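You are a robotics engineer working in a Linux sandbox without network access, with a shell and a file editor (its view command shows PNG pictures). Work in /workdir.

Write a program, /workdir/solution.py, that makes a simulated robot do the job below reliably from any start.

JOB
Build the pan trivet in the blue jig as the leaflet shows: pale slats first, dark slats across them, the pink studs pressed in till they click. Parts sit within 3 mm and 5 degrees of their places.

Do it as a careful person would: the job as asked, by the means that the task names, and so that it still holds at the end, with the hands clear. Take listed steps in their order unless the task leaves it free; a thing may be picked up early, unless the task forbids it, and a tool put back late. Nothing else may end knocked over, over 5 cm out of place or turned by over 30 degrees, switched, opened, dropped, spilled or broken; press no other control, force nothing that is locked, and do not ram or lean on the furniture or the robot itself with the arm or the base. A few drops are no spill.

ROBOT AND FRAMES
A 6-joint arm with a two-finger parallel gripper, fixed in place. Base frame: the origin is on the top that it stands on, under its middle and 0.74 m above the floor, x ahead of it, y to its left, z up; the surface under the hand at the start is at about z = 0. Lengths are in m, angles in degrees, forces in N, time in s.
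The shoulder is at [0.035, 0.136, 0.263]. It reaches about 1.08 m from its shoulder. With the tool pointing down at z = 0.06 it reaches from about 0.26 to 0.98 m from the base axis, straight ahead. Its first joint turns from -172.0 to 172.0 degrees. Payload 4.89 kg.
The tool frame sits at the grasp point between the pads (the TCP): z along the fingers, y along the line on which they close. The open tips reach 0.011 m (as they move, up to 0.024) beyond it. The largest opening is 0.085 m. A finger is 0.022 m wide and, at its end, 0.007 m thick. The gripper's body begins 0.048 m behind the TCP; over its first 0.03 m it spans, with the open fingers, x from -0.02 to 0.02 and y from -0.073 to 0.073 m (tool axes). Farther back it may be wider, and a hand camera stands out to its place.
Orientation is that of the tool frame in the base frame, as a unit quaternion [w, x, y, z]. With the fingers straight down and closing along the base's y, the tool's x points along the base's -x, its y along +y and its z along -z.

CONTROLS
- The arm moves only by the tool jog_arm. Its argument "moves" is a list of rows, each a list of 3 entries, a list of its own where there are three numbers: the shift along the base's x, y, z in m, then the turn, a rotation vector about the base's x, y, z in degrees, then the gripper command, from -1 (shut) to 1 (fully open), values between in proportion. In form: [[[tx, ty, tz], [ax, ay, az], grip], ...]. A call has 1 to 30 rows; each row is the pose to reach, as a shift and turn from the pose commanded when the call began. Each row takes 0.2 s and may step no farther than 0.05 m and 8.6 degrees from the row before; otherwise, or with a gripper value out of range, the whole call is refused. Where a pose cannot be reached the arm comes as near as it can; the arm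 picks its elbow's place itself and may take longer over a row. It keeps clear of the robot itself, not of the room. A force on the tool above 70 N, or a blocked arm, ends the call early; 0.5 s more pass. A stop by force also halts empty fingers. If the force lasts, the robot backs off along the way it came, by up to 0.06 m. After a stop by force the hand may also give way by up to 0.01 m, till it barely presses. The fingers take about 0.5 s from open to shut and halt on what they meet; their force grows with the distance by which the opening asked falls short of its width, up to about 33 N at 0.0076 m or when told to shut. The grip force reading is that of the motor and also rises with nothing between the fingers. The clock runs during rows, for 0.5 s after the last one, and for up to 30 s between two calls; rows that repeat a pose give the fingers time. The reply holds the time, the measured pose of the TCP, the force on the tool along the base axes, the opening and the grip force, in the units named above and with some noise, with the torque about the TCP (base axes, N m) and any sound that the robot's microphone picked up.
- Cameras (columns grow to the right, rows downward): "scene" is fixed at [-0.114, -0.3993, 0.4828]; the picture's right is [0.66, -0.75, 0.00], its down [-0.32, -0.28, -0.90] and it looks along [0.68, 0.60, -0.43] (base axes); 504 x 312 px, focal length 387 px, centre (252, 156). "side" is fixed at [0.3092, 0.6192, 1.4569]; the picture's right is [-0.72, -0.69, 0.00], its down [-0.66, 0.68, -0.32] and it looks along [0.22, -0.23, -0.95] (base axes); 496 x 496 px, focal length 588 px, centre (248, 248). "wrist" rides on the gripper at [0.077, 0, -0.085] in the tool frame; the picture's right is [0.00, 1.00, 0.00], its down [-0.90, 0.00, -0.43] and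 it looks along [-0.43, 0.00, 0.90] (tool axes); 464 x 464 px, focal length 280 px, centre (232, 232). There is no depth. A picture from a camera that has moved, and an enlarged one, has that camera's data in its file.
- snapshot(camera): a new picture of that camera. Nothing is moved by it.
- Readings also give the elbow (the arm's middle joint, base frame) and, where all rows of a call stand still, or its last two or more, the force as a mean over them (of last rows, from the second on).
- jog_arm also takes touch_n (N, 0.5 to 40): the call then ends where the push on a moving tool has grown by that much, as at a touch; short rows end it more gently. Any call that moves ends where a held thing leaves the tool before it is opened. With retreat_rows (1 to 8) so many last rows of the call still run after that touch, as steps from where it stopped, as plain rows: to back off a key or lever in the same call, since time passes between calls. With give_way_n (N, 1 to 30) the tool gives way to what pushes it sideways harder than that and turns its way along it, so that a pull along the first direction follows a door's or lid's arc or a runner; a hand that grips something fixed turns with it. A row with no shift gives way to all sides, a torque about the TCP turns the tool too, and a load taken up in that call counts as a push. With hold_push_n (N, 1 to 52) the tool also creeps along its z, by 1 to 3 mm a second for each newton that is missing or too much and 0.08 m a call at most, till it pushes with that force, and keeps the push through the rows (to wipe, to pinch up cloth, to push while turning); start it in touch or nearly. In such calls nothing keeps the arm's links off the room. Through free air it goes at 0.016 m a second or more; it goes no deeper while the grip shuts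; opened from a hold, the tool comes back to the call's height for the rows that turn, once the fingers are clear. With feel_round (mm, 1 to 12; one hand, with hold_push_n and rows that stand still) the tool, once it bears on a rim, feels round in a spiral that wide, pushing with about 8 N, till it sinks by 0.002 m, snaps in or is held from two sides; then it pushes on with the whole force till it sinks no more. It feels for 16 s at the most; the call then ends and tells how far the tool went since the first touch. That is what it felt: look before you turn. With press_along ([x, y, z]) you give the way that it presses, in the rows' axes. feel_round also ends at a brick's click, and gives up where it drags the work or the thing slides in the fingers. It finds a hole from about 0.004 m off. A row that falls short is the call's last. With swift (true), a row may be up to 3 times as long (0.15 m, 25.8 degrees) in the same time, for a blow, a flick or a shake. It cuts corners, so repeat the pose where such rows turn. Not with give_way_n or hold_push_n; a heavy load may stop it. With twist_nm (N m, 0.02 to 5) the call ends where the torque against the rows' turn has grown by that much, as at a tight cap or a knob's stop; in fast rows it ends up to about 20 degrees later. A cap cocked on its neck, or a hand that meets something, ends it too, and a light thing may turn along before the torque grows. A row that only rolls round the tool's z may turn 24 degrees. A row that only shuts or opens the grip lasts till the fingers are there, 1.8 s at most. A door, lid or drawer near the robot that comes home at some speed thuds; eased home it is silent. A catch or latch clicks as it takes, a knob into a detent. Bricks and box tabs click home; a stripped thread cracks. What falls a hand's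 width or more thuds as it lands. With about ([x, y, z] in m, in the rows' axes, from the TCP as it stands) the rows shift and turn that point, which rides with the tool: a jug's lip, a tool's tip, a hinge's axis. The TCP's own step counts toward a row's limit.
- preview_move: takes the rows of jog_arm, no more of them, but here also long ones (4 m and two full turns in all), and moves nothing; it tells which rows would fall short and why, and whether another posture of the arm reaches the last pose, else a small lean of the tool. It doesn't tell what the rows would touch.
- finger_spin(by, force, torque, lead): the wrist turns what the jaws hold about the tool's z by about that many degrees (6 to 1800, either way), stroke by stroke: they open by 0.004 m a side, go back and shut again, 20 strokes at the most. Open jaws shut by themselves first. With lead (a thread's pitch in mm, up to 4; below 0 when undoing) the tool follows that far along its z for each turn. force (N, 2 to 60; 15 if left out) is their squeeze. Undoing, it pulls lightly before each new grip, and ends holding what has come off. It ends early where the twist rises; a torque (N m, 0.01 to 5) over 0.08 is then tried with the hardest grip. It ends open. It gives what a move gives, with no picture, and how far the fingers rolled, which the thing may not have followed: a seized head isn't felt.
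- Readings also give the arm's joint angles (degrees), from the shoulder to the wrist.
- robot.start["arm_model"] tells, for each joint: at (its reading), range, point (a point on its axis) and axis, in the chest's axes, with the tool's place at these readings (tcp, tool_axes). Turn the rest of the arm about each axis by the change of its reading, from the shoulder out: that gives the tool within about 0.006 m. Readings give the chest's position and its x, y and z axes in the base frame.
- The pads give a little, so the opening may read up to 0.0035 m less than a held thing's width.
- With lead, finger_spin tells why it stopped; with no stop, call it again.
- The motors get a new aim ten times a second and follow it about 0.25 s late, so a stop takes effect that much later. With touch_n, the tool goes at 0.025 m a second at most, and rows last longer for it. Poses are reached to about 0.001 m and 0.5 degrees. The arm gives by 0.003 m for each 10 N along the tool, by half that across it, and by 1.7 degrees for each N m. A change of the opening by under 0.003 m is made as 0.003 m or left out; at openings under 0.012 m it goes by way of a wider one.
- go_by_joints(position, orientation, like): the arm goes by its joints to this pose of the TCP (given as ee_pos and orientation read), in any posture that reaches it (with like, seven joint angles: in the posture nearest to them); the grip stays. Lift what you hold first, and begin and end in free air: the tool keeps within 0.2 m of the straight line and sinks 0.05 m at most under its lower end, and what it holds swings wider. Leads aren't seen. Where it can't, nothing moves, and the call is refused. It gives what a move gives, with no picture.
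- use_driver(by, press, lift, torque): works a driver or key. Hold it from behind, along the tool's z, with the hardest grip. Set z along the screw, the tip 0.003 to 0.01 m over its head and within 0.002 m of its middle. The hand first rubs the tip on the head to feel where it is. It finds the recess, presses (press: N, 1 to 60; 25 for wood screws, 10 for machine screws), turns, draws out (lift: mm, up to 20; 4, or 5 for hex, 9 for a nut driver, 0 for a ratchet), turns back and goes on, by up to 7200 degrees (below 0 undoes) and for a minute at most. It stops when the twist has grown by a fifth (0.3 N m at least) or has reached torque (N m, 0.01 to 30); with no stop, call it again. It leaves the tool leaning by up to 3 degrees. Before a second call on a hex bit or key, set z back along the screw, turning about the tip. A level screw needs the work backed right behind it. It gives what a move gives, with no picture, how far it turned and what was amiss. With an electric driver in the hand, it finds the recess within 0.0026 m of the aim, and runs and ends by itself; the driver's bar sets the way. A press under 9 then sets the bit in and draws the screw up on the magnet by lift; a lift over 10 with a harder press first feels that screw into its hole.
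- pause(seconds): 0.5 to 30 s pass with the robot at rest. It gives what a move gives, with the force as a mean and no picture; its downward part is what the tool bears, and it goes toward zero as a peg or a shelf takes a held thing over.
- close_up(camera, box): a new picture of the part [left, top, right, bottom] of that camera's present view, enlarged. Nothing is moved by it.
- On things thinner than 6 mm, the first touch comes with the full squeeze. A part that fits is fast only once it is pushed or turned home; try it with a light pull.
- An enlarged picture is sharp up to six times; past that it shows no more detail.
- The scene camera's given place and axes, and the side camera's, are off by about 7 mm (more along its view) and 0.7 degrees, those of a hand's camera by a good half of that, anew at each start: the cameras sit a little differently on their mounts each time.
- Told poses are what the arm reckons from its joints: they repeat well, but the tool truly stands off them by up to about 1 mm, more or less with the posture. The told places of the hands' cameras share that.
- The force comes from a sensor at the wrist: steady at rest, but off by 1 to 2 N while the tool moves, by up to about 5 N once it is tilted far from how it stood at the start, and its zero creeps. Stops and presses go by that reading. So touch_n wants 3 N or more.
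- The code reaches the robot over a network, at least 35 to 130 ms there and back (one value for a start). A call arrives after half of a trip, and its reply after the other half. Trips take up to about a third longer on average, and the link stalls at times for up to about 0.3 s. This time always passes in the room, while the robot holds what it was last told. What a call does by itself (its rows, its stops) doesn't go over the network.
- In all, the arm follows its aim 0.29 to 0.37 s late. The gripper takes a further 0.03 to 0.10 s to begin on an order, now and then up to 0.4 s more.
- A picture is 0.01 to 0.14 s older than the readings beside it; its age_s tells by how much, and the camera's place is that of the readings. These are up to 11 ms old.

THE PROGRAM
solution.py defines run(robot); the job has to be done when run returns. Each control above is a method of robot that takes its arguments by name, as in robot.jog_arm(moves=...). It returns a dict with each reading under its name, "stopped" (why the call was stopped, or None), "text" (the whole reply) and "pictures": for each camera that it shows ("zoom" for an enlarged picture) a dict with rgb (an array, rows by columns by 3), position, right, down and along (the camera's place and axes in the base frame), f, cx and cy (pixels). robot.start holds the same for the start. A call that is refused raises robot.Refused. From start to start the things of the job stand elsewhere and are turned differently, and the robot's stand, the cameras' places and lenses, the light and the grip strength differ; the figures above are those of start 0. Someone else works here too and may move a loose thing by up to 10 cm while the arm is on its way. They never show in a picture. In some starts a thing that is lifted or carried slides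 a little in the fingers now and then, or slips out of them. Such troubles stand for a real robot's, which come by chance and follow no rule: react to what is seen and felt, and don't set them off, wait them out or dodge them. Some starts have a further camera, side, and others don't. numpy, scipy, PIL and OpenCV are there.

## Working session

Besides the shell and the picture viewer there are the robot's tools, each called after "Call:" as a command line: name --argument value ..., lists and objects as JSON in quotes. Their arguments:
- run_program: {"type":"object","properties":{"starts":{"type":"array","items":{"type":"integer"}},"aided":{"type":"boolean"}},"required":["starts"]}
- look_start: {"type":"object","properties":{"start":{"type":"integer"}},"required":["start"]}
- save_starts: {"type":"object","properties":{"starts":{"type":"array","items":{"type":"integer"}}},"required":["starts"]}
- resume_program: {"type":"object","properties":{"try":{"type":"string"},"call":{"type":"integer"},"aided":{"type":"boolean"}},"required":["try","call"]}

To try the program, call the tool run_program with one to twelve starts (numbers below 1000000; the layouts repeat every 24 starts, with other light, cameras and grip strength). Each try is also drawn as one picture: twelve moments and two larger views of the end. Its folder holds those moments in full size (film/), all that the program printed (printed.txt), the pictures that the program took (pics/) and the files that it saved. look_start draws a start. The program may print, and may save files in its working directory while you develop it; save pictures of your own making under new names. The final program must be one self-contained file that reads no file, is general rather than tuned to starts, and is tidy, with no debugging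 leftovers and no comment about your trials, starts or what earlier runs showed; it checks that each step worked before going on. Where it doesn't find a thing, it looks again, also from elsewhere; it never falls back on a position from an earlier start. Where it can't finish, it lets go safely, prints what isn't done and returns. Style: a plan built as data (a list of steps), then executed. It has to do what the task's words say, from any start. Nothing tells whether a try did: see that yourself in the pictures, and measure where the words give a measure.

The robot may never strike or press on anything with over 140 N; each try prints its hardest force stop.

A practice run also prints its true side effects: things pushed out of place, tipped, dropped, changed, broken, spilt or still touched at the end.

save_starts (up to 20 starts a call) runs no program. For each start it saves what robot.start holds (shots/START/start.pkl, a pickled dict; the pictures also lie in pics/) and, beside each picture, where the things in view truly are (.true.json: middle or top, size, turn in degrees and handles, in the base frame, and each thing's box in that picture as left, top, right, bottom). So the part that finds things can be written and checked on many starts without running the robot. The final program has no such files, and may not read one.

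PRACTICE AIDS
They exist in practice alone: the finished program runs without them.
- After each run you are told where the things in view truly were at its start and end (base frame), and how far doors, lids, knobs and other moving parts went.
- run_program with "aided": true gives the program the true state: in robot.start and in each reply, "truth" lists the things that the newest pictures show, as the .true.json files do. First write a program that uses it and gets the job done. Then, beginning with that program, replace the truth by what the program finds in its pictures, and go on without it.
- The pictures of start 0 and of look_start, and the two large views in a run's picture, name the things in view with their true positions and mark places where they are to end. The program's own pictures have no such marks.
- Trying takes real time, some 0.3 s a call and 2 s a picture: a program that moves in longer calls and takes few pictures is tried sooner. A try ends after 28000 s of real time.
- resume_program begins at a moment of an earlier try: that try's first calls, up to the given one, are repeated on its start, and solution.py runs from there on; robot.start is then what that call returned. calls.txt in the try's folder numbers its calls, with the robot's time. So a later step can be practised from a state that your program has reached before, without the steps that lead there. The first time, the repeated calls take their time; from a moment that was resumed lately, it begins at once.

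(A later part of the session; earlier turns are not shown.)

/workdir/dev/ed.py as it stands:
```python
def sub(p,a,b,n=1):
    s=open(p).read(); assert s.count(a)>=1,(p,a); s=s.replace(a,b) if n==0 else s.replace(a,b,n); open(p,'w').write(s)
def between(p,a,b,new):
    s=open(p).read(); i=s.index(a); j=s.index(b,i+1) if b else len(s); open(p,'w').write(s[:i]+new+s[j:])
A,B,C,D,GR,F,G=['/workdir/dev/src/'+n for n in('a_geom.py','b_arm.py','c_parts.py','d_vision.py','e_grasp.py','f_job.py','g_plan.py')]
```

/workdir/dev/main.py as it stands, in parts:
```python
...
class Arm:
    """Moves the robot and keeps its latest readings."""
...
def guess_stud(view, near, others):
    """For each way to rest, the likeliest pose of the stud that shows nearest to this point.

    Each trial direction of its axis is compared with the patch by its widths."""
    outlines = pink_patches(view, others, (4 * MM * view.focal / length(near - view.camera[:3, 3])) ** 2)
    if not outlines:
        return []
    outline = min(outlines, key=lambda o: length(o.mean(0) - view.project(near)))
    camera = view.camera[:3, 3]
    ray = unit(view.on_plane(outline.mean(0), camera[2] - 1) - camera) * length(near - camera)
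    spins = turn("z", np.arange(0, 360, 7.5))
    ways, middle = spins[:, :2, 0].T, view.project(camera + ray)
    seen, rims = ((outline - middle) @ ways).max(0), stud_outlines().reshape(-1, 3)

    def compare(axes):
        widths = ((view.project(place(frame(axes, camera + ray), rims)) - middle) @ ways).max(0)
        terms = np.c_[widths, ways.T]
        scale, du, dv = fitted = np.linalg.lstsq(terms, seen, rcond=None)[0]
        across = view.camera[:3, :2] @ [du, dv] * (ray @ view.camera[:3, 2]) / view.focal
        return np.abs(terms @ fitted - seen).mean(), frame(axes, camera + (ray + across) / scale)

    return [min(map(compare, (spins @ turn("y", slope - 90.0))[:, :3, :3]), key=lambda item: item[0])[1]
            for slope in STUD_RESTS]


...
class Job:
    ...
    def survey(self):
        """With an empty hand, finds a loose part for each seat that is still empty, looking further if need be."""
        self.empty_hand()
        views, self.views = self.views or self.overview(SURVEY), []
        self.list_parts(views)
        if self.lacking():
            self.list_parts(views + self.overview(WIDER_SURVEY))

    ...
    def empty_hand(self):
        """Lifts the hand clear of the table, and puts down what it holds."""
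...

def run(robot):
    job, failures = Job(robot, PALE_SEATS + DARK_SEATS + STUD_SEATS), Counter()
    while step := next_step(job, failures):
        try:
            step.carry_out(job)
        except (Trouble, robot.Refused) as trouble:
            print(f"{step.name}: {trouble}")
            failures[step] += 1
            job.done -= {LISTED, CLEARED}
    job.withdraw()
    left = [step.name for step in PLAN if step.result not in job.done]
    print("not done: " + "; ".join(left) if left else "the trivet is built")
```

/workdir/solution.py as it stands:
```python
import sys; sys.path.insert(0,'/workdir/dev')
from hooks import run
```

```bash
cd /workdir/dev; python3 - <<'E'
from ed import *
sub(D,'Each trial direction of its axis','Each possible direction of its axis')
sub(G,'''def run(robot):
    job, failures''','''def run(robot):
    """Works through the plan. After a trouble, or a fit with too little to go on, the table is looked over anew."""
    job, failures''')
sub(G,'except (Trouble, robot.Refused) as trouble:','except (Trouble, ValueError, robot.Refused) as trouble:')
sub(F,'''            self.empty_hand()
        except Trouble:''','''            self.empty_hand()
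        except (Trouble, self.robot.Refused):''')
E
./build.sh; python3 lint.py; cp main.py ../solution.py; cd ..; python3 -c "import solution; print(len(solution.PLAN))"; ls runs/038_start1000/film; sed -n 200,520p dev/src/d_vision.py
```

```text
1746 lines; longest 120
['            print(f"{step.name}: {trouble}")', '    print("not done: " + "; ".join(left) if left else "the trivet is built")']
23
00_0s.png
01_41s.png
02_84s.png
03_119s.png
04_157s.png
05_219s.png
06_273s.png
07_382s.png
08_481s.png
09_658s.png
10_773s.png
11_907s.png
        matches.append((view, place(inv(pose), rim[0][found]), pixels[found], normals[found]))

    def misfit(pose, mount):
        return np.concatenate([dot(view.project(place(pose, points), view.tool @ mount) - pixels, normals)
                               for view, points, pixels, normals in matches])
    return misfit


def calibrate(eye, views, jig):
    """Fits the jig's pose and the camera's mount to the plate's edges; returns the pose and the misfit (px)."""
    spread = np.array([6, 6, 6, 0.7, 0.7, 0.7, 50, 50, 0.3, 0.01, 0.01, 20])
    guess, x = jig, np.zeros(12)
    for reach in (24, 14, 7, 3, 2):
        misfit = match_rim(views, jig, PLATE, reach)
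        x = solve(lambda x: misfit(guess @ nudge(x[6:]), CAMERA @ nudge(x[:6])), x, spread, reach / 6, 3.0)
        eye.mount, jig = CAMERA @ nudge(x[:6]), guess @ nudge(x[6:])
    errors = np.abs(misfit(jig, eye.mount))
    return jig, np.median(errors) if len(errors) > 50 * len(views) else np.inf


def fit_rack(eye, views, pose):
    """Refines a rack's pose on its far upper edges."""
    for reach in (4, 2):
        misfit = match_rim(views, pose, RACK, reach)
        pose = pose @ nudge(solve(lambda x: misfit(pose @ nudge(x), eye.mount), np.zeros(6),
                                  np.array([5, 5, 0.01, 0.01, 0.01, 5]), reach / 3))
    return pose


def solve(misfit, start, spread, tolerance, noise=1.0):
    """Robust least squares in pixels; each unknown is expected within `spread` of zero."""
    def residuals(x):
        errors = misfit(x)
        return np.r_[np.sign(errors) * tolerance * np.sqrt(np.log1p((errors / tolerance) ** 2)), noise * x / spread]
    return least_squares(residuals, start, x_scale=np.minimum(spread, 1.0), xtol=1e-4, ftol=1e-4, max_nfev=40).x


def find_leaflet(views, jig):
    """The frame at the middle of the sheet's lower edge, from where the paper ends; None if it isn't seen."""
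    half = SHEET_WIDTH / 2
    lean = turn("x", -SHEET_LEAN)

    def strips(margin):
        x, z = np.linspace(8 - half, half - 8, 20), np.linspace(15, 90, 5)
        low = np.c_[x, 0 * x, 0 * x + 8] if margin < 0 else np.c_[x, 0 * x - 8, 0 * x]
        sides = np.array([(s * (half + margin), 0, h) for s in (-1, 1) for h in z])
        return np.concatenate([place(lean, low * MM) if margin < 0 else low * MM, place(lean, sides * MM)])

    points = np.concatenate([strips(-8), strips(12)])
    weights = np.repeat([1.0, -1.0], len(points) // 2) * 2 / len(points)
    masks = [view.mask("paper") * view.clear for view in views]
    foot, score = jig @ shift(0, 220), 0
    for x, y, spin in (grid(np.arange(-300, 301, 12), np.arange(-100, 101, 8), np.arange(-12, 13, 3)),
                       grid(np.arange(-12, 13, 3), np.arange(-8, 9, 2), np.arange(-2, 3))):
        feet = foot @ shift(x, y) @ turn("z", spin)
        world = np.einsum("nij,kj->nki", feet[:, :3, :3], points) + feet[:, None, :3, 3]
        pixels = [view.project(world) for view in views]
        seen = sum(sample(view.clear, p) for view, p in zip(views, pixels))
        scores = sum(sample(mask, p) for mask, p in zip(masks, pixels)) / np.maximum(seen, 1) @ weights
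        score = scores.max()
        good = scores > score - 0.02
        foot = foot @ shift(x[good].mean(), y[good].mean()) @ turn("z", spin[good].mean())
    return foot if score > 0.5 else None


def find_slats(views, chart, kinds, others, least):
    """Slats of these kinds that the chart shows beside the other parts, as (score, slat), best first."""
    found = []
    for colour in sorted({colour for colour, _ in kinds}):
        sizes = [(size, SLAT_WIDTH, 9) for size in (LONG, SHORT) if (colour, size) in kinds]
        for (size, _, _), pose, score in chart.rectangles(views, colour, sizes, least, others):
            pose = pose @ shift(z=chart.height)
            spine = (pose @ shift(np.linspace(-0.45, 0.45, 40) * size))[None, :, :3, 3]
            votes = {c: sum(sample(view.mask(c) * view.clear, view.project(spine)).sum() for view in views)
                     for c in ("pale", "dark")}
            if colour == max(votes, key=votes.get):
                found.append((score, Part(colour, size, pose)))
    return sorted(found, key=lambda item: -item[0])


def pink_patches(view, others, least):
    """The outlines of the pink patches of at least this area that are none of the other parts."""
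    mask, clear = view.evidence("pink", others)
    patches = cv2.morphologyEx((mask * (clear + 1 - view.clear)).astype(np.uint8), cv2.MORPH_OPEN, np.ones((3, 3)))
    contours = cv2.findContours(patches, cv2.RETR_EXTERNAL, cv2.CHAIN_APPROX_NONE)[0]
    return [contour[:, 0].astype(float) for contour in contours if cv2.contourArea(contour) >= least]


def find_studs(views, jig, reach, others):
    """Rough places of loose studs: the points where the lines of sight to pink patches meet."""
    sights = [(view, outline.mean(0)) for view in views for outline in pink_patches(view, others, 12)
              if sample(view.clear, outline[None]).min() > 0.99]
    studs = []
    while sights:
        points = np.array([view.on_plane(pixel, height * MM) for view, pixel in sights for height in (8, 18, 28, 40)])
        eyes = np.array([view.camera[:3, 3] for view, _ in sights])
        misses = length(np.cross(points[:, None] - eyes, unit(points[::4] - eyes)))
        best = (np.maximum(1 - misses / 0.012, 0).sum(1) - 5 * points[:, 2]).argmax()
        if (np.abs(place(inv(jig), points[best])[:2]) < np.array(reach) * MM).all():
            studs.append(Part("pink", 0, frame(np.eye(3), points[best] - MM * UP)))
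        sights = [sight for sight, miss in zip(sights, misses[best]) if miss > 0.012]
    return studs


def hidden(points, eye, boxes):
    """Which of the points lie behind one of the boxes as seen from the eye."""
    start = np.einsum("nji,nj->ni", boxes.frames[:, :3, :3], eye - boxes.frames[:, :3, 3])
    rays = np.einsum("nji,kj->kni", boxes.frames[:, :3, :3], points - eye) + 1e-9
    t = np.stack([(-boxes.halves - start) / rays, (boxes.halves - start) / rays])
    enter, leave = t.min(0).max(-1), t.max(0).min(-1)
    return ((enter < leave) & (enter < 0.99) & (leave > 0)).any(1)


def slat_rim(slat, eye):
    """The slat's outline as seen from a point in its own frame: (points, directions, outward)."""
    points, directions, one, other = slat_edges(slat)
    beyond = 2 * (points + 0.4 * MM * (one + other)) - eye
    rim = (dot(eye - points, one) * dot(eye - points, other) < 0) & ~hidden(beyond, eye, slat_solid(slat))
    return points[rim], directions[rim], (one + other)[rim]


def stud_rim(eye):
    """The stud's outline as seen from a point in its own frame: (points, directions, outward)."""
    axes = np.linalg.svd(eye[None])[2]

    def flat(points):
        local = (points - eye) @ axes.T
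        return (local[:, 1:] / local[:, :1] * length(eye) / MM).astype(np.float32)

    hulls = [body[cv2.convexHull(flat(body), returnPoints=False)[:, 0]] for body in stud_outlines()]
    rows = []
    for hull, other in (hulls, hulls[::-1]):
        runs = np.roll(hull, -1, 0) - hull
        ends = np.cumsum(length(np.diff(flat(np.vstack([hull, hull[:1]])), axis=0)))
        at = np.interp(np.arange(0, ends[-1], 0.7), np.r_[0, ends], np.arange(len(hull) + 1))
        i = at.astype(int) % len(hull)
        points = hull[i] + runs[i] * (at % 1)[:, None]
        shown = [cv2.pointPolygonTest(flat(other), p.tolist(), True) < -0.6 for p in flat(points)]
        rows.append(np.stack([points, unit(runs[i]), unit(points - hull.mean(0))])[:, shown])
    return np.concatenate(rows, axis=1)


def track(views, part, doubt, reaches, others=(), axes=np.eye(3)):
    """Fits a part's pose to its outline, within the doubt along and about the axes, looking for edges
    as far off as each of the reaches (px) in turn. Returns the pose and the share of the outline that fits.

    Blur makes an outline swell or shrink by up to a pixel; that is a seventh unknown.
    A slat's sides fit even if it has slid along itself, so the share is cut where its ends do not fit."""
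    pivot = frame(axes, part.pose[:3, 3])
    x, local, covers = np.zeros(7), inv(pivot) @ part.pose, boxes_of(others).grown(-0.5)
    evidence = [view.evidence(part.colour, others) for view in views]
    for reach in reaches:
        pose, matches, looked = pivot @ nudge(x[:6]) @ local, [], []
        for view, shown in zip(views, evidence):
            eye = place(inv(pose), view.camera[:3, 3])
            rim = np.array(stud_rim(eye) if part.is_stud else slat_rim(part, eye))
            rim = rim[:, ~hidden(place(pose, rim[0]), view.camera[:3, 3], covers)]
            if rim.size:
                points, (directions, outward) = place(pose, rim[0]), rim[1:] @ pose[:3, :3].T
                pixels, normals, visible, found = find_edges(view, points, directions, outward, reach, shown)
                matches.append((view, rim[0, found], pixels[found], normals[found]))
                looked.append(rim[0, visible | found])
        if sum(len(match[1]) for match in matches) < 12:
            return part.pose, 0.0

        def misfit(x):
            pose = pivot @ nudge(x[:6]) @ local
            return np.concatenate([dot(view.project(place(pose, points)) - pixels, normals) + np.tanh(x[6])
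                                   for view, points, pixels, normals in matches])

        x = solve(misfit, x, np.r_[doubt, 2.0], reach / 3)
    fitting = np.concatenate([match[1] for match in matches])[np.abs(misfit(x)) < 0.65 * reaches[-1]]
    looked = np.concatenate(looked)
    ends_fitting, ends = (((along > part.size / 2 - 1) & (across < SLAT_WIDTH / 2 - 1)).sum()
                          for along, across, _ in (np.abs(fitting).T / MM, np.abs(looked).T / MM))
    share = len(fitting) / max(len(looked), 30)
    if not part.is_stud and ends > 4:
        share *= min(0.5 + 2 * ends_fitting / ends, 1)
    return pivot @ nudge(x[:6]) @ local, share


def settle_slat(views, slat, others):
    """Fits a slat as lying on the table. It is sure if it fits well, and better than on any other side."""
    lying = frame(slat.pose[:3, :3], np.r_[slat.pose[:2, 3], SLAT_HEIGHT / 2 * MM])
    pose, share = track(views, slat.at(lying), RESTING, (4, 2, 2), others)
    rivals = pose @ shift(z=-SLAT_HEIGHT / 2) @ np.array(slat.rests()[1:])
    if share > 0.7 and all(share > track(views, slat.at(rival), RESTING, (3, 2), others)[1] + 0.05 for rival in rivals):
        slat.pose, slat.sure = pose, True


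def locate_slat(views, slat, others):
    """The pose of a slat near this one that may lie at any height and on any side, and how well it fits."""
    below = frame(np.eye(3), slat.pose[:3, 3] * [1, 1, 0])
    found = [item for height in SLAT_LEVELS
             for item in find_slats(views, Chart(below, (200, 200), 2, height), [slat.kind], others, 0.35)[:1]]
    guesses = [slat] + [guess for _, guess in sorted(found, key=lambda item: -item[0])[:2]]
    fits = [track(views, guess.at(guess.pose @ turn("x", roll)), ANYHOW, (12, 6, 3, 2), others)
            for guess in guesses for roll in np.arange(0, 360, 90.0)]
    return max(fits, key=lambda fit: fit[1])


def stud_frame(origin, axis):
    """A stud's frame with this axis, its x as nearly upward as can be."""
    y = unit(np.cross(axis, UP + [1e-4, 0, 0]))
    return frame(np.stack([np.cross(y, axis), y, axis], -1), origin)


def guess_stud(view, near, others):
    """For each way to rest, the likeliest pose of the stud that shows nearest to this point.

    Each possible direction of its axis is compared with the patch by its widths."""
    outlines = pink_patches(view, others, (4 * MM * view.focal / length(near - view.camera[:3, 3])) ** 2)
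    if not outlines:
        return []
    outline = min(outlines, key=lambda o: length(o.mean(0) - view.project(near)))
    camera = view.camera[:3, 3]
    ray = unit(view.on_plane(outline.mean(0), camera[2] - 1) - camera) * length(near - camera)
    spins = turn("z", np.arange(0, 360, 7.5))
    ways, middle = spins[:, :2, 0].T, view.project(camera + ray)
    seen, rims = ((outline - middle) @ ways).max(0), stud_outlines().reshape(-1, 3)

    def compare(axes):
        widths = ((view.project(place(frame(axes, camera + ray), rims)) - middle) @ ways).max(0)
        terms = np.c_[widths, ways.T]
        scale, du, dv = fitted = np.linalg.lstsq(terms, seen, rcond=None)[0]
        across = view.camera[:3, :2] @ [du, dv] * (ray @ view.camera[:3, 2]) / view.focal
        return np.abs(terms @ fitted - seen).mean(), frame(axes, camera + (ray + across) / scale)

    return [min(map(compare, (spins @ turn("y", slope - 90.0))[:, :3, :3]), key=lambda item: item[0])[1]
            for slope in STUD_RESTS]


def fit_stud(views, stud, doubt, reaches, others):
    """Fits a stud's pose, and rates it with each view counting alike, however little of the stud it would show."""
    pose = track(views, stud, doubt, reaches, others)[0]
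    return pose, np.mean([track([view], stud.at(pose), np.full(6, 0.01), (3,), others)[1] for view in views])


def locate_stud(views, stud, others):
    """The pose of a stud near this one, and how well it fits.

    The first view tells little about the distance, so with a second one several distances are tried."""
    first, *later = [guess_stud(view, stud.pose[:3, 3], others) for view in views]
    guesses = [moved(pose, unit(pose[:3, 3] - views[0].camera[:3, 3]) * farther * MM)
               for pose in first for farther in ((-2, 3, 8) if later else (2,))] + sum(later, [])
    fits = [fit_stud(views, stud.at(pose), ANYHOW, (20, 8, 4, 3), others) for pose in guesses]
    return max(fits, key=lambda fit: fit[1], default=(stud.pose, 0.0))


def settle_stud(views, stud, others, ground, holes, least):
    """Tries a stud in each way to rest on the ground under it. It is sure if it fits at least so well.

    Where the pin does not show, it is likelier to point down at a hole and up elsewhere."""
    half = HEAD_HEIGHT / 2 * MM * UP
    head, spin = place(stud.pose, half), turn("z", heading(stud.pose @ turn("y", 90.0)))
    rests = [(slope, height, -0.02 * (slope > 0)) for slope, height in STUD_RESTS.items()]
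    if length(holes[:, :2, 3] - head[:2]).min() < 4 * MM:
        rests.append((90, 0, 0.06))
    fits = []
    for (slope, height, bonus), top in itertools.product(rests, {ground.top_under(head, near) for near in (0, 5)}):
        pose = shift(z=top / MM + height) @ spin @ turn("y", slope - 90.0)
        pose = moved(pose, views[0].on_plane(views[0].project(head), place(pose, half)[2]) - place(pose, half))
        pose, share = fit_stud(views, stud.at(pose), RESTING, (8, 4, 3), others)
        fits.append((share + bonus, pose))
    score, pose = max(fits, key=lambda fit: fit[0])
    stud.sure = score > least
    if stud.sure:
        stud.pose = pose
    stud.pose = stud_frame(stud.pose[:3, 3], stud.pose[:3, 2])
```

```bash
cd /workdir
cmp solution.py dev/main.py
```

```text
(no output)
```

Call:
run_program --starts '[2000,2001,2002,2003,2004,2005,2006,2007,2008,2009,2010,2011]'

```text
start 2000: the program ran to its end; ended at 802 s after 414 calls; force stops 0; side effects: none; picture: runs/039_start2000/film.png
truly, at the start (base frame, m): long pale slat middle [0.45, -0.351, 0.011], turned -6.0 degrees; short pale slat middle [0.288, -0.291, 0.011], turned 6.0 degrees; long pale slat middle [0.326, -0.233, 0.011], turned 4.0 degrees; long pale slat middle [0.339, -0.176, 0.011], turned 11.0 degrees; short pale slat middle [0.397, -0.102, 0.011], turned 8.0 degrees; short dark slat middle [0.389, -0.654, 0.011], turned 37.0 degrees; long dark slat middle [0.319, -0.729, 0.011], turned -1.0 degrees; long dark slat middle [0.351, -0.778, 0.011], turned 3.0 degrees; short dark slat middle [0.366, -0.841, 0.011], turned 1.0 degrees; long dark slat middle [0.285, -0.906, 0.011], turned 13.0 degrees; silicone stud middle [0.0, -0.247, 0.008], turned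 100.0 degrees; silicone stud middle [0.185, -0.24, 0.013], turned -90.0 degrees; silicone stud middle [0.288, -0.368, 0.008], turned -74.0 degrees; silicone stud middle [0.225, -0.634, 0.008], turned -21.0 degrees; silicone stud middle [0.185, -0.76, 0.013], turned -90.0 degrees; silicone stud middle [0.071, -0.865, 0.008], turned 41.0 degrees
truly, at the end (base frame, m): long pale slat middle [0.285, -0.5, 0.023], turned -90.0 degrees; short pale slat middle [0.365, -0.5, 0.023], turned 90.0 degrees; long pale slat middle [0.325, -0.5, 0.023], turned 90.0 degrees; long pale slat middle [0.245, -0.5, 0.023], turned -90.0 degrees; short pale slat middle [0.205, -0.5, 0.023], turned -90.0 degrees; short dark slat middle [0.286, -0.58, 0.023], turned 0.0 degrees; long dark slat middle [0.285, -0.5, 0.023], turned 0.0 degrees; long dark slat middle [0.285, -0.54, 0.023], turned 0.0 degrees; short dark slat middle [0.285, -0.42, 0.023], turned 0.0 degrees; long dark slat middle [0.285, -0.459, 0.023], turned 0.0 degrees; silicone stud middle [0.225, -0.459, 0.035], turned 22.0 degrees; silicone stud middle [0.345, -0.459, 0.035], turned -40.0 degrees; silicone stud middle [0.345, -0.5, 0.035], turned 147.0 degrees; silicone stud middle [0.345, -0.54, 0.035], turned 89.0 degrees; silicone stud middle [0.225, -0.5, 0.035], turned -113.0 degrees; silicone stud middle [0.225, -0.54, 0.035], turned -33.0 degrees
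the trivet is built

start 2001: the program ran to its end; ended at 704 s after 363 calls; force stops 0; side effects: none; picture: runs/039_start2001/film.png
truly, at the start (base frame, m): long pale slat middle [0.688, 0.239, 0.011], turned -41.0 degrees; short pale slat middle [0.786, 0.236, 0.011], turned -35.0 degrees; long pale slat middle [0.792, 0.303, 0.011], turned -49.0 degrees; long pale slat middle [0.832, 0.336, 0.011], turned -45.0 degrees; short pale slat middle [0.903, 0.365, 0.011], turned -22.0 degrees; short dark slat middle [0.433, 0.054, 0.011], turned -41.0 degrees; long dark slat middle [0.434, -0.043, 0.011], turned -47.0 degrees; long dark slat middle [0.397, -0.07, 0.011], turned -43.0 degrees; short dark slat middle [0.34, -0.097, 0.011], turned -40.0 degrees; long dark slat middle [0.335, -0.171, 0.011], turned -52.0 degrees; silicone stud middle [0.536, 0.497, 0.008], turned -92.0 degrees; silicone stud middle [0.668, 0.407, 0.013], turned -135.0 degrees; silicone stud middle [0.403, 0.238, 0.008], turned 120.0 degrees; silicone stud middle [0.464, 0.271, 0.008], turned -58.0 degrees; silicone stud middle [0.224, 0.099, 0.008], turned -5.0 degrees; silicone stud middle [0.325, -0.279, 0.008], turned 137.0 degrees
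truly, at the end (base frame, m): long pale slat middle [0.555, 0.152, 0.023], turned -135.0 degrees; short pale slat middle [0.612, 0.095, 0.023], turned -135.0 degrees; long pale slat middle [0.584, 0.123, 0.023], turned -135.0 degrees; long pale slat middle [0.527, 0.18, 0.023], turned -135.0 degrees; short pale slat middle [0.499, 0.209, 0.023], turned -135.0 degrees; short dark slat middle [0.499, 0.095, 0.023], turned -45.0 degrees; long dark slat middle [0.555, 0.152, 0.023], turned -45.0 degrees; long dark slat middle [0.527, 0.123, 0.023], turned -45.0 degrees; short dark slat middle [0.611, 0.209, 0.023], turned -45.0 degrees; long dark slat middle [0.583, 0.18, 0.023], turned -45.0 degrees; silicone stud middle [0.513, 0.194, 0.035], turned -47.0 degrees; silicone stud middle [0.625, 0.138, 0.035], turned -162.0 degrees; silicone stud middle [0.569, 0.08, 0.035], turned 136.0 degrees; silicone stud middle [0.598, 0.109, 0.035], turned -152.0 degrees; silicone stud middle [0.485, 0.165, 0.035], turned -11.0 degrees; silicone stud middle [0.541, 0.223, 0.035], turned 151.0 degrees
the trivet is built

start 2002: the program ran to its end; ended at 831 s after 400 calls; force stops 0; side effects: none; picture: runs/039_start2002/film.png
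truly, at the start (base frame, m): long pale slat middle [0.726, 0.22, 0.011], turned -52.0 degrees; short pale slat middle [0.728, 0.288, 0.011], turned -46.0 degrees; long pale slat middle [0.79, 0.3, 0.011], turned -48.0 degrees; long pale slat middle [0.87, 0.286, 0.011], turned -49.0 degrees; short pale slat middle [0.853, 0.439, 0.011], turned -27.0 degrees; short dark slat middle [0.514, -0.05, 0.011], turned -49.0 degrees; long dark slat middle [0.416, -0.049, 0.011], turned -44.0 degrees; long dark slat middle [0.396, -0.078, 0.011], turned -45.0 degrees; short dark slat middle [0.349, -0.124, 0.011], turned -19.0 degrees; long dark slat middle [0.321, -0.191, 0.011], turned 134.0 degrees; silicone stud middle [0.773, 0.513, 0.008], turned -71.0 degrees; silicone stud middle [0.532, 0.403, 0.008], turned -78.0 degrees; silicone stud middle [0.607, 0.288, 0.008], turned 15.0 degrees; silicone stud middle [0.576, 0.005, 0.008], turned 39.0 degrees; silicone stud middle [0.434, 0.036, 0.008], turned -12.0 degrees; silicone stud middle [0.346, -0.287, 0.008], turned -6.0 degrees
truly, at the end (base frame, m): long pale slat middle [0.555, 0.153, 0.023], turned -135.0 degrees; short pale slat middle [0.612, 0.096, 0.023], turned -135.0 degrees; long pale slat middle [0.583, 0.124, 0.023], turned -135.0 degrees; long pale slat middle [0.527, 0.181, 0.023], turned -135.0 degrees; short pale slat middle [0.499, 0.209, 0.023], turned -135.0 degrees; short dark slat middle [0.499, 0.095, 0.023], turned -45.0 degrees; long dark slat middle [0.555, 0.152, 0.023], turned -45.0 degrees; long dark slat middle [0.527, 0.124, 0.023], turned -45.0 degrees; short dark slat middle [0.612, 0.209, 0.023], turned -45.0 degrees; long dark slat middle [0.583, 0.181, 0.023], turned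 135.0 degrees; silicone stud middle [0.485, 0.167, 0.035], turned -9.0 degrees; silicone stud middle [0.513, 0.194, 0.035], turned -47.0 degrees; silicone stud middle [0.626, 0.138, 0.035], turned -71.0 degrees; silicone stud middle [0.598, 0.11, 0.035], turned 148.0 degrees; silicone stud middle [0.57, 0.082, 0.035], turned -97.0 degrees; silicone stud middle [0.541, 0.223, 0.035], turned 142.0 degrees
the trivet is built

start 2003: the program ran to its end; ended at 593 s after 317 calls; force stops 0; side effects: none; picture: runs/039_start2003/film.png
truly, at the start (base frame, m): long pale slat middle [0.309, -0.353, 0.011], turned 1.0 degrees; short pale slat middle [0.333, -0.265, 0.011], turned 6.0 degrees; long pale slat middle [0.384, -0.219, 0.011], turned 2.0 degrees; long pale slat middle [0.348, -0.165, 0.011], turned -4.0 degrees; short pale slat middle [0.348, -0.105, 0.011], turned 0.0 degrees; short dark slat middle [0.24, -0.662, 0.011], turned -2.0 degrees; long dark slat middle [0.372, -0.741, 0.011], turned 2.0 degrees; long dark slat middle [0.332, -0.79, 0.011], turned -1.0 degrees; short dark slat middle [0.304, -0.828, 0.011], turned -4.0 degrees; long dark slat middle [0.276, -0.925, 0.011], turned 20.0 degrees; silicone stud middle [0.202, -0.159, 0.008], turned -74.0 degrees; silicone stud middle [0.212, -0.235, 0.008], turned -132.0 degrees; silicone stud middle [0.401, -0.42, 0.008], turned 46.0 degrees; silicone stud middle [0.386, -0.658, 0.008], turned 5.0 degrees; silicone stud middle [0.185, -0.76, 0.013], turned -90.0 degrees; silicone stud middle [0.125, -0.796, 0.008], turned -137.0 degrees
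truly, at the end (base frame, m): long pale slat middle [0.285, -0.5, 0.023], turned -90.0 degrees; short pale slat middle [0.365, -0.5, 0.023], turned -90.0 degrees; long pale slat middle [0.325, -0.5, 0.023], turned -90.0 degrees; long pale slat middle [0.245, -0.5, 0.023], turned -90.0 degrees; short pale slat middle [0.205, -0.5, 0.023], turned -90.0 degrees; short dark slat middle [0.24, -0.667, 0.011], turned 2.0 degrees; long dark slat middle [0.284, -0.501, 0.023], turned 0.0 degrees; long dark slat middle [0.284, -0.541, 0.023], turned 0.0 degrees; short dark slat middle [0.304, -0.828, 0.011], turned -4.0 degrees; long dark slat middle [0.325, -0.633, 0.008], turned -1.0 degrees; silicone stud middle [0.202, -0.159, 0.008], turned -74.0 degrees; silicone stud middle [0.212, -0.235, 0.008], turned -132.0 degrees; silicone stud middle [0.401, -0.42, 0.008], turned 46.0 degrees; silicone stud middle [0.386, -0.658, 0.008], turned 5.0 degrees; silicone stud middle [0.185, -0.76, 0.013], turned -90.0 degrees; silicone stud middle [0.125, -0.796, 0.008], turned -137.0 degrees
lay the short pale slat at (0, -80): the part slipped out of the fingers
lay the long dark slat at (-40, 0): the part slipped out of the fingers
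lay the long dark slat at (-40, 0): no part for it can be taken
lay the long dark slat at (-40, 0): no part for it can be taken
lay the long dark slat at (-40, 0): no part for it can be taken
lay the long dark slat at (-40, 0): no part for it can be taken
lay the long dark slat at (-40, 0): no part for it can be taken
lay the long dark slat at (-40, 0): no part for it can be taken
lay the long dark slat at (-40, 0): no part for it can be taken
not done: lay the long dark slat at (-40, 0); lay the short dark slat at (80, 0); lay the short dark slat at (-80, 0); check the dark slats; press in the stud at (0, 60); press in the stud at (40, 60); press in the stud at (-40, 60); press in the stud at (0, -60); press in the stud at (40, -60); press in the stud at (-40, -60); check the trivet

start 2004: the program ran to its end; ended at 681 s after 372 calls; force stops 0; side effects: none; picture: runs/039_start2004/film.png
truly, at the start (base frame, m): long pale slat middle [0.51, -0.043, 0.011], turned 45.0 degrees; short pale slat middle [0.494, 0.008, 0.011], turned 58.0 degrees; long pale slat middle [0.441, 0.036, 0.011], turned 49.0 degrees; long pale slat middle [0.406, 0.071, 0.011], turned -138.0 degrees; short pale slat middle [0.306, 0.093, 0.011], turned 26.0 degrees; short dark slat middle [0.693, -0.31, 0.011], turned 42.0 degrees; long dark slat middle [0.8, -0.295, 0.011], turned 42.0 degrees; long dark slat middle [0.816, -0.359, 0.011], turned 45.0 degrees; short dark slat middle [0.85, -0.38, 0.011], turned 39.0 degrees; long dark slat middle [0.875, -0.439, 0.011], turned 45.0 degrees; silicone stud middle [0.505, 0.197, 0.008], turned -141.0 degrees; silicone stud middle [0.336, -0.074, 0.013], turned -45.0 degrees; silicone stud middle [0.518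, -0.319, 0.008], turned -143.0 degrees; silicone stud middle [0.403, -0.061, 0.008], turned 145.0 degrees; silicone stud middle [0.604, -0.546, 0.008], turned -7.0 degrees; silicone stud middle [0.843, -0.54, 0.008], turned -64.0 degrees
truly, at the end (base frame, m): long pale slat middle [0.59, -0.188, 0.023], turned -45.0 degrees; short pale slat middle [0.647, -0.131, 0.023], turned 135.0 degrees; long pale slat middle [0.619, -0.16, 0.023], turned -45.0 degrees; long pale slat middle [0.562, -0.216, 0.023], turned 135.0 degrees; short pale slat middle [0.534, -0.244, 0.023], turned -45.0 degrees; short dark slat middle [0.647, -0.244, 0.023], turned 45.0 degrees; long dark slat middle [0.591, -0.188, 0.023], turned 45.0 degrees; long dark slat middle [0.619, -0.217, 0.023], turned 45.0 degrees; short dark slat middle [0.534, -0.131, 0.023], turned 45.0 degrees; long dark slat middle [0.562, -0.16, 0.023], turned 45.0 degrees; silicone stud middle [0.519, -0.202, 0.035], turned -101.0 degrees; silicone stud middle [0.604, -0.118, 0.035], turned 12.0 degrees; silicone stud middle [0.633, -0.145, 0.035], turned -147.0 degrees; silicone stud middle [0.661, -0.174, 0.035], turned -138.0 degrees; silicone stud middle [0.548, -0.23, 0.035], turned 51.0 degrees; silicone stud middle [0.576, -0.259, 0.035], turned -136.0 degrees
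the trivet is built

start 2005: the program ran to its end; ended at 831 s after 436 calls; force stops 0; side effects: none; picture: runs/039_start2005/film.png
truly, at the start (base frame, m): long pale slat middle [0.424, -0.201, 0.011], turned 42.0 degrees; short pale slat middle [0.48, -0.049, 0.011], turned 50.0 degrees; long pale slat middle [0.408, -0.051, 0.011], turned 45.0 degrees; long pale slat middle [0.418, 0.013, 0.011], turned 42.0 degrees; short pale slat middle [0.225, -0.054, 0.011], turned 25.0 degrees; short dark slat middle [0.73, -0.33, 0.011], turned 56.0 degrees; long dark slat middle [0.752, -0.395, 0.011], turned 41.0 degrees; long dark slat middle [0.791, -0.446, 0.011], turned 50.0 degrees; short dark slat middle [0.785, -0.515, 0.011], turned 49.0 degrees; long dark slat middle [0.818, -0.566, 0.011], turned 57.0 degrees; silicone stud middle [0.408, 0.095, 0.008], turned 54.0 degrees; silicone stud middle [0.3, -0.18, 0.013], turned -45.0 degrees; silicone stud middle [0.504, -0.403, 0.008], turned 113.0 degrees; silicone stud middle [0.599, -0.435, 0.008], turned 173.0 degrees; silicone stud middle [0.668, -0.548, 0.013], turned -45.0 degrees; silicone stud middle [0.892, -0.442, 0.008], turned 107.0 degrees
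truly, at the end (base frame, m): long pale slat middle [0.555, -0.294, 0.023], turned -45.0 degrees; short pale slat middle [0.612, -0.237, 0.023], turned 135.0 degrees; long pale slat middle [0.584, -0.266, 0.023], turned -45.0 degrees; long pale slat middle [0.527, -0.322, 0.023], turned -45.0 degrees; short pale slat middle [0.499, -0.351, 0.023], turned -45.0 degrees; short dark slat middle [0.612, -0.35, 0.023], turned 45.0 degrees; long dark slat middle [0.555, -0.294, 0.023], turned 45.0 degrees; long dark slat middle [0.584, -0.322, 0.023], turned 45.0 degrees; short dark slat middle [0.498, -0.237, 0.023], turned 45.0 degrees; long dark slat middle [0.527, -0.266, 0.023], turned 45.0 degrees; silicone stud middle [0.485, -0.308, 0.035], turned 35.0 degrees; silicone stud middle [0.57, -0.223, 0.035], turned 19.0 degrees; silicone stud middle [0.598, -0.251, 0.035], turned -124.0 degrees; silicone stud middle [0.626, -0.28, 0.035], turned -121.0 degrees; silicone stud middle [0.513, -0.337, 0.035], turned -84.0 degrees; silicone stud middle [0.542, -0.365, 0.035], turned 80.0 degrees
lay the short dark slat at (-80, 0): the fingers did not close on the part
the trivet is built

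start 2006: the program ran to its end; ended at 719 s after 380 calls; force stops 0; side effects: none; picture: runs/039_start2006/film.png
truly, at the start (base frame, m): long pale slat middle [0.322, -0.328, 0.011], turned -6.0 degrees; short pale slat middle [0.306, -0.256, 0.011], turned -1.0 degrees; long pale slat middle [0.418, -0.214, 0.011], turned -1.0 degrees; long pale slat middle [0.326, -0.178, 0.011], turned 0.0 degrees; short pale slat middle [0.227, -0.109, 0.011], turned -23.0 degrees; short dark slat middle [0.303, -0.657, 0.011], turned -1.0 degrees; long dark slat middle [0.35, -0.724, 0.011], turned 2.0 degrees; long dark slat middle [0.329, -0.769, 0.011], turned 5.0 degrees; short dark slat middle [0.31, -0.819, 0.011], turned -8.0 degrees; long dark slat middle [0.342, -0.877, 0.011], turned -8.0 degrees; silicone stud middle [0.471, -0.138, 0.008], turned 96.0 degrees; silicone stud middle [0.185, -0.24, 0.013], turned -90.0 degrees; silicone stud middle [0.154, -0.619, 0.008], turned 74.0 degrees; silicone stud middle [0.13, -0.358, 0.008], turned 154.0 degrees; silicone stud middle [0.185, -0.76, 0.013], turned -90.0 degrees; silicone stud middle [0.347, -0.946, 0.008], turned 53.0 degrees
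truly, at the end (base frame, m): long pale slat middle [0.285, -0.5, 0.023], turned -90.0 degrees; short pale slat middle [0.365, -0.5, 0.023], turned -90.0 degrees; long pale slat middle [0.325, -0.5, 0.023], turned 90.0 degrees; long pale slat middle [0.245, -0.5, 0.023], turned -90.0 degrees; short pale slat middle [0.205, -0.5, 0.023], turned -90.0 degrees; short dark slat middle [0.285, -0.58, 0.023], turned 0.0 degrees; long dark slat middle [0.285, -0.5, 0.023], turned 0.0 degrees; long dark slat middle [0.285, -0.54, 0.023], turned 0.0 degrees; short dark slat middle [0.285, -0.42, 0.023], turned 0.0 degrees; long dark slat middle [0.285, -0.46, 0.023], turned 0.0 degrees; silicone stud middle [0.225, -0.46, 0.035], turned 25.0 degrees; silicone stud middle [0.345, -0.461, 0.035], turned -32.0 degrees; silicone stud middle [0.345, -0.5, 0.035], turned 172.0 degrees; silicone stud middle [0.225, -0.5, 0.035], turned 59.0 degrees; silicone stud middle [0.345, -0.54, 0.035], turned -103.0 degrees; silicone stud middle [0.225, -0.54, 0.035], turned -57.0 degrees
press in the stud at (40, -60): the part is not where it was
the trivet is built

start 2007: the program ran to its end; ended at 801 s after 399 calls; force stops 0; side effects: none; picture: runs/039_start2007/film.png
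truly, at the start (base frame, m): long pale slat middle [0.468, -0.029, 0.011], turned 42.0 degrees; short pale slat middle [0.426, -0.006, 0.011], turned 39.0 degrees; long pale slat middle [0.393, 0.08, 0.011], turned 49.0 degrees; long pale slat middle [0.388, 0.155, 0.011], turned 47.0 degrees; short pale slat middle [0.297, 0.12, 0.011], turned 45.0 degrees; short dark slat middle [0.735, -0.232, 0.011], turned -123.0 degrees; long dark slat middle [0.751, -0.286, 0.011], turned 45.0 degrees; long dark slat middle [0.841, -0.255, 0.011], turned 42.0 degrees; short dark slat middle [0.818, -0.351, 0.011], turned 46.0 degrees; long dark slat middle [0.761, -0.472, 0.011], turned 46.0 degrees; silicone stud middle [0.198, 0.101, 0.008], turned -80.0 degrees; silicone stud middle [0.301, -0.039, 0.013], turned -45.0 degrees; silicone stud middle [0.473, -0.236, 0.008], turned 117.0 degrees; silicone stud middle [0.581, 0.001, 0.008], turned 66.0 degrees; silicone stud middle [0.665, -0.323, 0.008], turned -129.0 degrees; silicone stud middle [0.886, -0.396, 0.008], turned -157.0 degrees
truly, at the end (base frame, m): long pale slat middle [0.554, -0.152, 0.023], turned -45.0 degrees; short pale slat middle [0.611, -0.096, 0.023], turned -45.0 degrees; long pale slat middle [0.583, -0.124, 0.023], turned -45.0 degrees; long pale slat middle [0.526, -0.18, 0.023], turned 135.0 degrees; short pale slat middle [0.498, -0.209, 0.023], turned -45.0 degrees; short dark slat middle [0.611, -0.209, 0.023], turned -135.0 degrees; long dark slat middle [0.555, -0.152, 0.023], turned 45.0 degrees; long dark slat middle [0.583, -0.18, 0.023], turned 45.0 degrees; short dark slat middle [0.498, -0.096, 0.023], turned 45.0 degrees; long dark slat middle [0.526, -0.124, 0.023],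 turned 45.0 degrees; silicone stud middle [0.483, -0.166, 0.035], turned -135.0 degrees; silicone stud middle [0.568, -0.081, 0.035], turned -67.0 degrees; silicone stud middle [0.625, -0.138, 0.035], turned -148.0 degrees; silicone stud middle [0.597, -0.11, 0.035], turned 157.0 degrees; silicone stud middle [0.513, -0.194, 0.035], turned -132.0 degrees; silicone stud middle [0.541, -0.223, 0.035], turned -103.0 degrees
the trivet is built

start 2008: the program ran to its end; ended at 794 s after 391 calls; force stops 0; side effects: none; picture: runs/039_start2008/film.png
truly, at the start (base frame, m): long pale slat middle [0.51, -0.111, 0.011], turned 43.0 degrees; short pale slat middle [0.46, -0.051, 0.011], turned 56.0 degrees; long pale slat middle [0.414, -0.026, 0.011], turned 46.0 degrees; long pale slat middle [0.382, 0.009, 0.011], turned 41.0 degrees; short pale slat middle [0.336, 0.049, 0.011], turned 47.0 degrees; short dark slat middle [0.776, -0.296, 0.011], turned 40.0 degrees; long dark slat middle [0.793, -0.375, 0.011], turned 53.0 degrees; long dark slat middle [0.82, -0.417, 0.011], turned 45.0 degrees; short dark slat middle [0.825, -0.497, 0.011], turned 39.0 degrees; long dark slat middle [0.834, -0.587, 0.011], turned 55.0 degrees; silicone stud middle [0.3, 0.13, 0.008], turned 177.0 degrees; silicone stud middle [0.336, -0.145, 0.013], turned -45.0 degrees; silicone stud middle [0.63, -0.512, 0.008], turned 56.0 degrees; silicone stud middle [0.651, -0.108, 0.008], turned -152.0 degrees; silicone stud middle [0.703, -0.513, 0.013], turned -45.0 degrees; silicone stud middle [0.76, -0.584, 0.008], turned -18.0 degrees
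truly, at the end (base frame, m): long pale slat middle [0.59, -0.258, 0.023], turned -45.0 degrees; short pale slat middle [0.646, -0.202, 0.023], turned 135.0 degrees; long pale slat middle [0.618, -0.23, 0.023], turned 135.0 degrees; long pale slat middle [0.562, -0.286, 0.023], turned -45.0 degrees; short pale slat middle [0.533, -0.315, 0.023], turned -45.0 degrees; short dark slat middle [0.647, -0.314, 0.023], turned 45.0 degrees; long dark slat middle [0.59, -0.258, 0.023], turned 45.0 degrees; long dark slat middle [0.619, -0.286, 0.023], turned 45.0 degrees; short dark slat middle [0.533, -0.202, 0.023], turned 45.0 degrees; long dark slat middle [0.561, -0.23, 0.023], turned 45.0 degrees; silicone stud middle [0.519, -0.272, 0.035], turned -128.0 degrees; silicone stud middle [0.604, -0.187, 0.035], turned -70.0 degrees; silicone stud middle [0.548, -0.301, 0.035], turned 50.0 degrees; silicone stud middle [0.632, -0.215, 0.035], turned -162.0 degrees; silicone stud middle [0.661, -0.244, 0.035], turned -59.0 degrees; silicone stud middle [0.576, -0.329, 0.035], turned 32.0 degrees
the trivet is built

start 2009: the program ran to its end; ended at 811 s after 413 calls; force stops 0; side effects: none; picture: runs/039_start2009/film.png
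truly, at the start (base frame, m): long pale slat middle [0.471, -0.077, 0.011], turned 35.0 degrees; short pale slat middle [0.418, -0.026, 0.011], turned 41.0 degrees; long pale slat middle [0.395, 0.017, 0.011], turned 49.0 degrees; long pale slat middle [0.361, 0.042, 0.011], turned 45.0 degrees; short pale slat middle [0.318, 0.088, 0.011], turned 30.0 degrees; short dark slat middle [0.654, -0.347, 0.011], turned 37.0 degrees; long dark slat middle [0.742, -0.341, 0.011], turned 45.0 degrees; long dark slat middle [0.811, -0.36, 0.011], turned 53.0 degrees; short dark slat middle [0.792, -0.445, 0.011], turned 45.0 degrees; long dark slat middle [0.852, -0.545, 0.011], turned -8.0 degrees; silicone stud middle [0.175, -0.214, 0.008], turned 71.0 degrees; silicone stud middle [0.279, -0.174, 0.008], turned 118.0 degrees; silicone stud middle [0.528, -0.418, 0.008], turned -33.0 degrees; silicone stud middle [0.747, -0.273, 0.008], turned -39.0 degrees; silicone stud middle [0.668, -0.477, 0.013], turned -45.0 degrees; silicone stud middle [0.691, -0.543, 0.007], turned -166.0 degrees
truly, at the end (base frame, m): long pale slat middle [0.555, -0.223, 0.023], turned -45.0 degrees; short pale slat middle [0.612, -0.166, 0.023], turned -45.0 degrees; long pale slat middle [0.584, -0.195, 0.023], turned -45.0 degrees; long pale slat middle [0.527, -0.251, 0.023], turned -45.0 degrees; short pale slat middle [0.499, -0.28, 0.023], turned -45.0 degrees; short dark slat middle [0.612, -0.279, 0.023], turned 45.0 degrees; long dark slat middle [0.555, -0.223, 0.023], turned 45.0 degrees; long dark slat middle [0.584, -0.252, 0.023], turned 45.0 degrees; short dark slat middle [0.499, -0.166, 0.023], turned 45.0 degrees; long dark slat middle [0.527, -0.195, 0.023], turned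 45.0 degrees; silicone stud middle [0.485, -0.237, 0.035], turned 47.0 degrees; silicone stud middle [0.513, -0.266, 0.035], turned -133.0 degrees; silicone stud middle [0.57, -0.152, 0.035], turned -120.0 degrees; silicone stud middle [0.598, -0.181, 0.035], turned -131.0 degrees; silicone stud middle [0.626, -0.209, 0.035], turned -59.0 degrees; silicone stud middle [0.541, -0.294, 0.035], turned 168.0 degrees
lay the long pale slat at (0, 0): the part slipped out of the fingers
lay the short dark slat at (-80, 0): the part slipped out of the fingers
the trivet is built

start 2010: the program ran to its end; ended at 761 s after 392 calls; force stops 0; side effects: none; picture: runs/039_start2010/film.png
truly, at the start (base frame, m): long pale slat middle [0.498, -0.033, 0.011], turned 43.0 degrees; short pale slat middle [0.443, -0.017, 0.011], turned 54.0 degrees; long pale slat middle [0.419, 0.038, 0.011], turned 42.0 degrees; long pale slat middle [0.399, 0.097, 0.011], turned 45.0 degrees; short pale slat middle [0.318, 0.122, 0.011], turned 64.0 degrees; short dark slat middle [0.69, -0.311, 0.011], turned 46.0 degrees; long dark slat middle [0.789, -0.331, 0.011], turned 44.0 degrees; long dark slat middle [0.839, -0.329, 0.011], turned 45.0 degrees; short dark slat middle [0.915, -0.356, 0.011], turned 42.0 degrees; long dark slat middle [0.877, -0.485, 0.011], turned 37.0 degrees; silicone stud middle [0.27, -0.248, 0.008], turned 149.0 degrees; silicone stud middle [0.336, -0.074, 0.013], turned -45.0 degrees; silicone stud middle [0.65, -0.034, 0.008], turned 178.0 degrees; silicone stud middle [0.523, -0.397, 0.008], turned -24.0 degrees; silicone stud middle [0.704, -0.442, 0.013], turned -45.0 degrees; silicone stud middle [0.71, -0.524,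 0.008], turned 111.0 degrees
truly, at the end (base frame, m): long pale slat middle [0.591, -0.187, 0.023], turned -45.0 degrees; short pale slat middle [0.648, -0.131, 0.023], turned 135.0 degrees; long pale slat middle [0.619, -0.159, 0.023], turned -45.0 degrees; long pale slat middle [0.563, -0.216, 0.023], turned -45.0 degrees; short pale slat middle [0.534, -0.244, 0.023], turned -45.0 degrees; short dark slat middle [0.647, -0.244, 0.023], turned 45.0 degrees; long dark slat middle [0.591, -0.187, 0.023], turned 45.0 degrees; long dark slat middle [0.62, -0.216, 0.023], turned 45.0 degrees; short dark slat middle [0.534, -0.131, 0.023], turned 45.0 degrees; long dark slat middle [0.562, -0.159, 0.023], turned 45.0 degrees; silicone stud middle [0.52, -0.202, 0.035], turned -132.0 degrees; silicone stud middle [0.605, -0.117, 0.035], turned 11.0 degrees; silicone stud middle [0.634, -0.145, 0.035], turned -168.0 degrees; silicone stud middle [0.549, -0.23, 0.035], turned 45.0 degrees; silicone stud middle [0.662, -0.173, 0.035], turned -56.0 degrees; silicone stud middle [0.577, -0.258, 0.035], turned 87.0 degrees
lay the long pale slat at (0, 0): the part is not where it was
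the trivet is built

start 2011: the program ran to its end; ended at 753 s after 386 calls; force stops 0; side effects: none; picture: runs/039_start2011/film.png
truly, at the start (base frame, m): long pale slat middle [0.528, -0.077, 0.011], turned 46.0 degrees; short pale slat middle [0.469, -0.061, 0.011], turned 56.0 degrees; long pale slat middle [0.455, 0.012, 0.011], turned 43.0 degrees; long pale slat middle [0.484, 0.12, 0.011], turned 45.0 degrees; short pale slat middle [0.432, 0.145, 0.011], turned 34.0 degrees; short dark slat middle [0.769, -0.327, 0.011], turned -120.0 degrees; long dark slat middle [0.854, -0.333, 0.011], turned 47.0 degrees; long dark slat middle [0.856, -0.382, 0.011], turned 45.0 degrees; short dark slat middle [0.867, -0.445, 0.011], turned 48.0 degrees; long dark slat middle [0.88, -0.568, 0.011], turned 74.0 degrees; silicone stud middle [0.506, -0.301, 0.008], turned 115.0 degrees; silicone stud middle [0.477, -0.322, 0.008], turned -137.0 degrees; silicone stud middle [0.589, -0.461, 0.008], turned -46.0 degrees; silicone stud middle [0.938, -0.429, 0.008], turned -43.0 degrees
truly, at the end (base frame, m): long pale slat middle [0.626, -0.223, 0.023], turned -45.0 degrees; short pale slat middle [0.683, -0.167, 0.023], turned 135.0 degrees; long pale slat middle [0.654, -0.195, 0.023], turned -45.0 degrees; long pale slat middle [0.598, -0.251, 0.023], turned -45.0 degrees; short pale slat middle [0.569, -0.28, 0.023], turned -45.0 degrees; short dark slat middle [0.683, -0.279, 0.023], turned -135.0 degrees; long dark slat middle [0.626, -0.223, 0.023], turned 45.0 degrees; long dark slat middle [0.654, -0.251, 0.023], turned 45.0 degrees; short dark slat middle [0.569, -0.166, 0.023], turned 45.0 degrees; long dark slat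 middle [0.598, -0.194, 0.023], turned -135.0 degrees; silicone stud middle [0.555, -0.237, 0.035], turned -147.0 degrees; silicone stud middle [0.64, -0.152, 0.035], turned -138.0 degrees; silicone stud middle [0.669, -0.181, 0.035], turned -121.0 degrees; silicone stud middle [0.697, -0.209, 0.035], turned -139.0 degrees; silicone stud middle [0.584, -0.266, 0.035], turned -139.0 degrees; silicone stud middle [0.612, -0.293, 0.035], turned -132.0 degrees
the trivet is built
```

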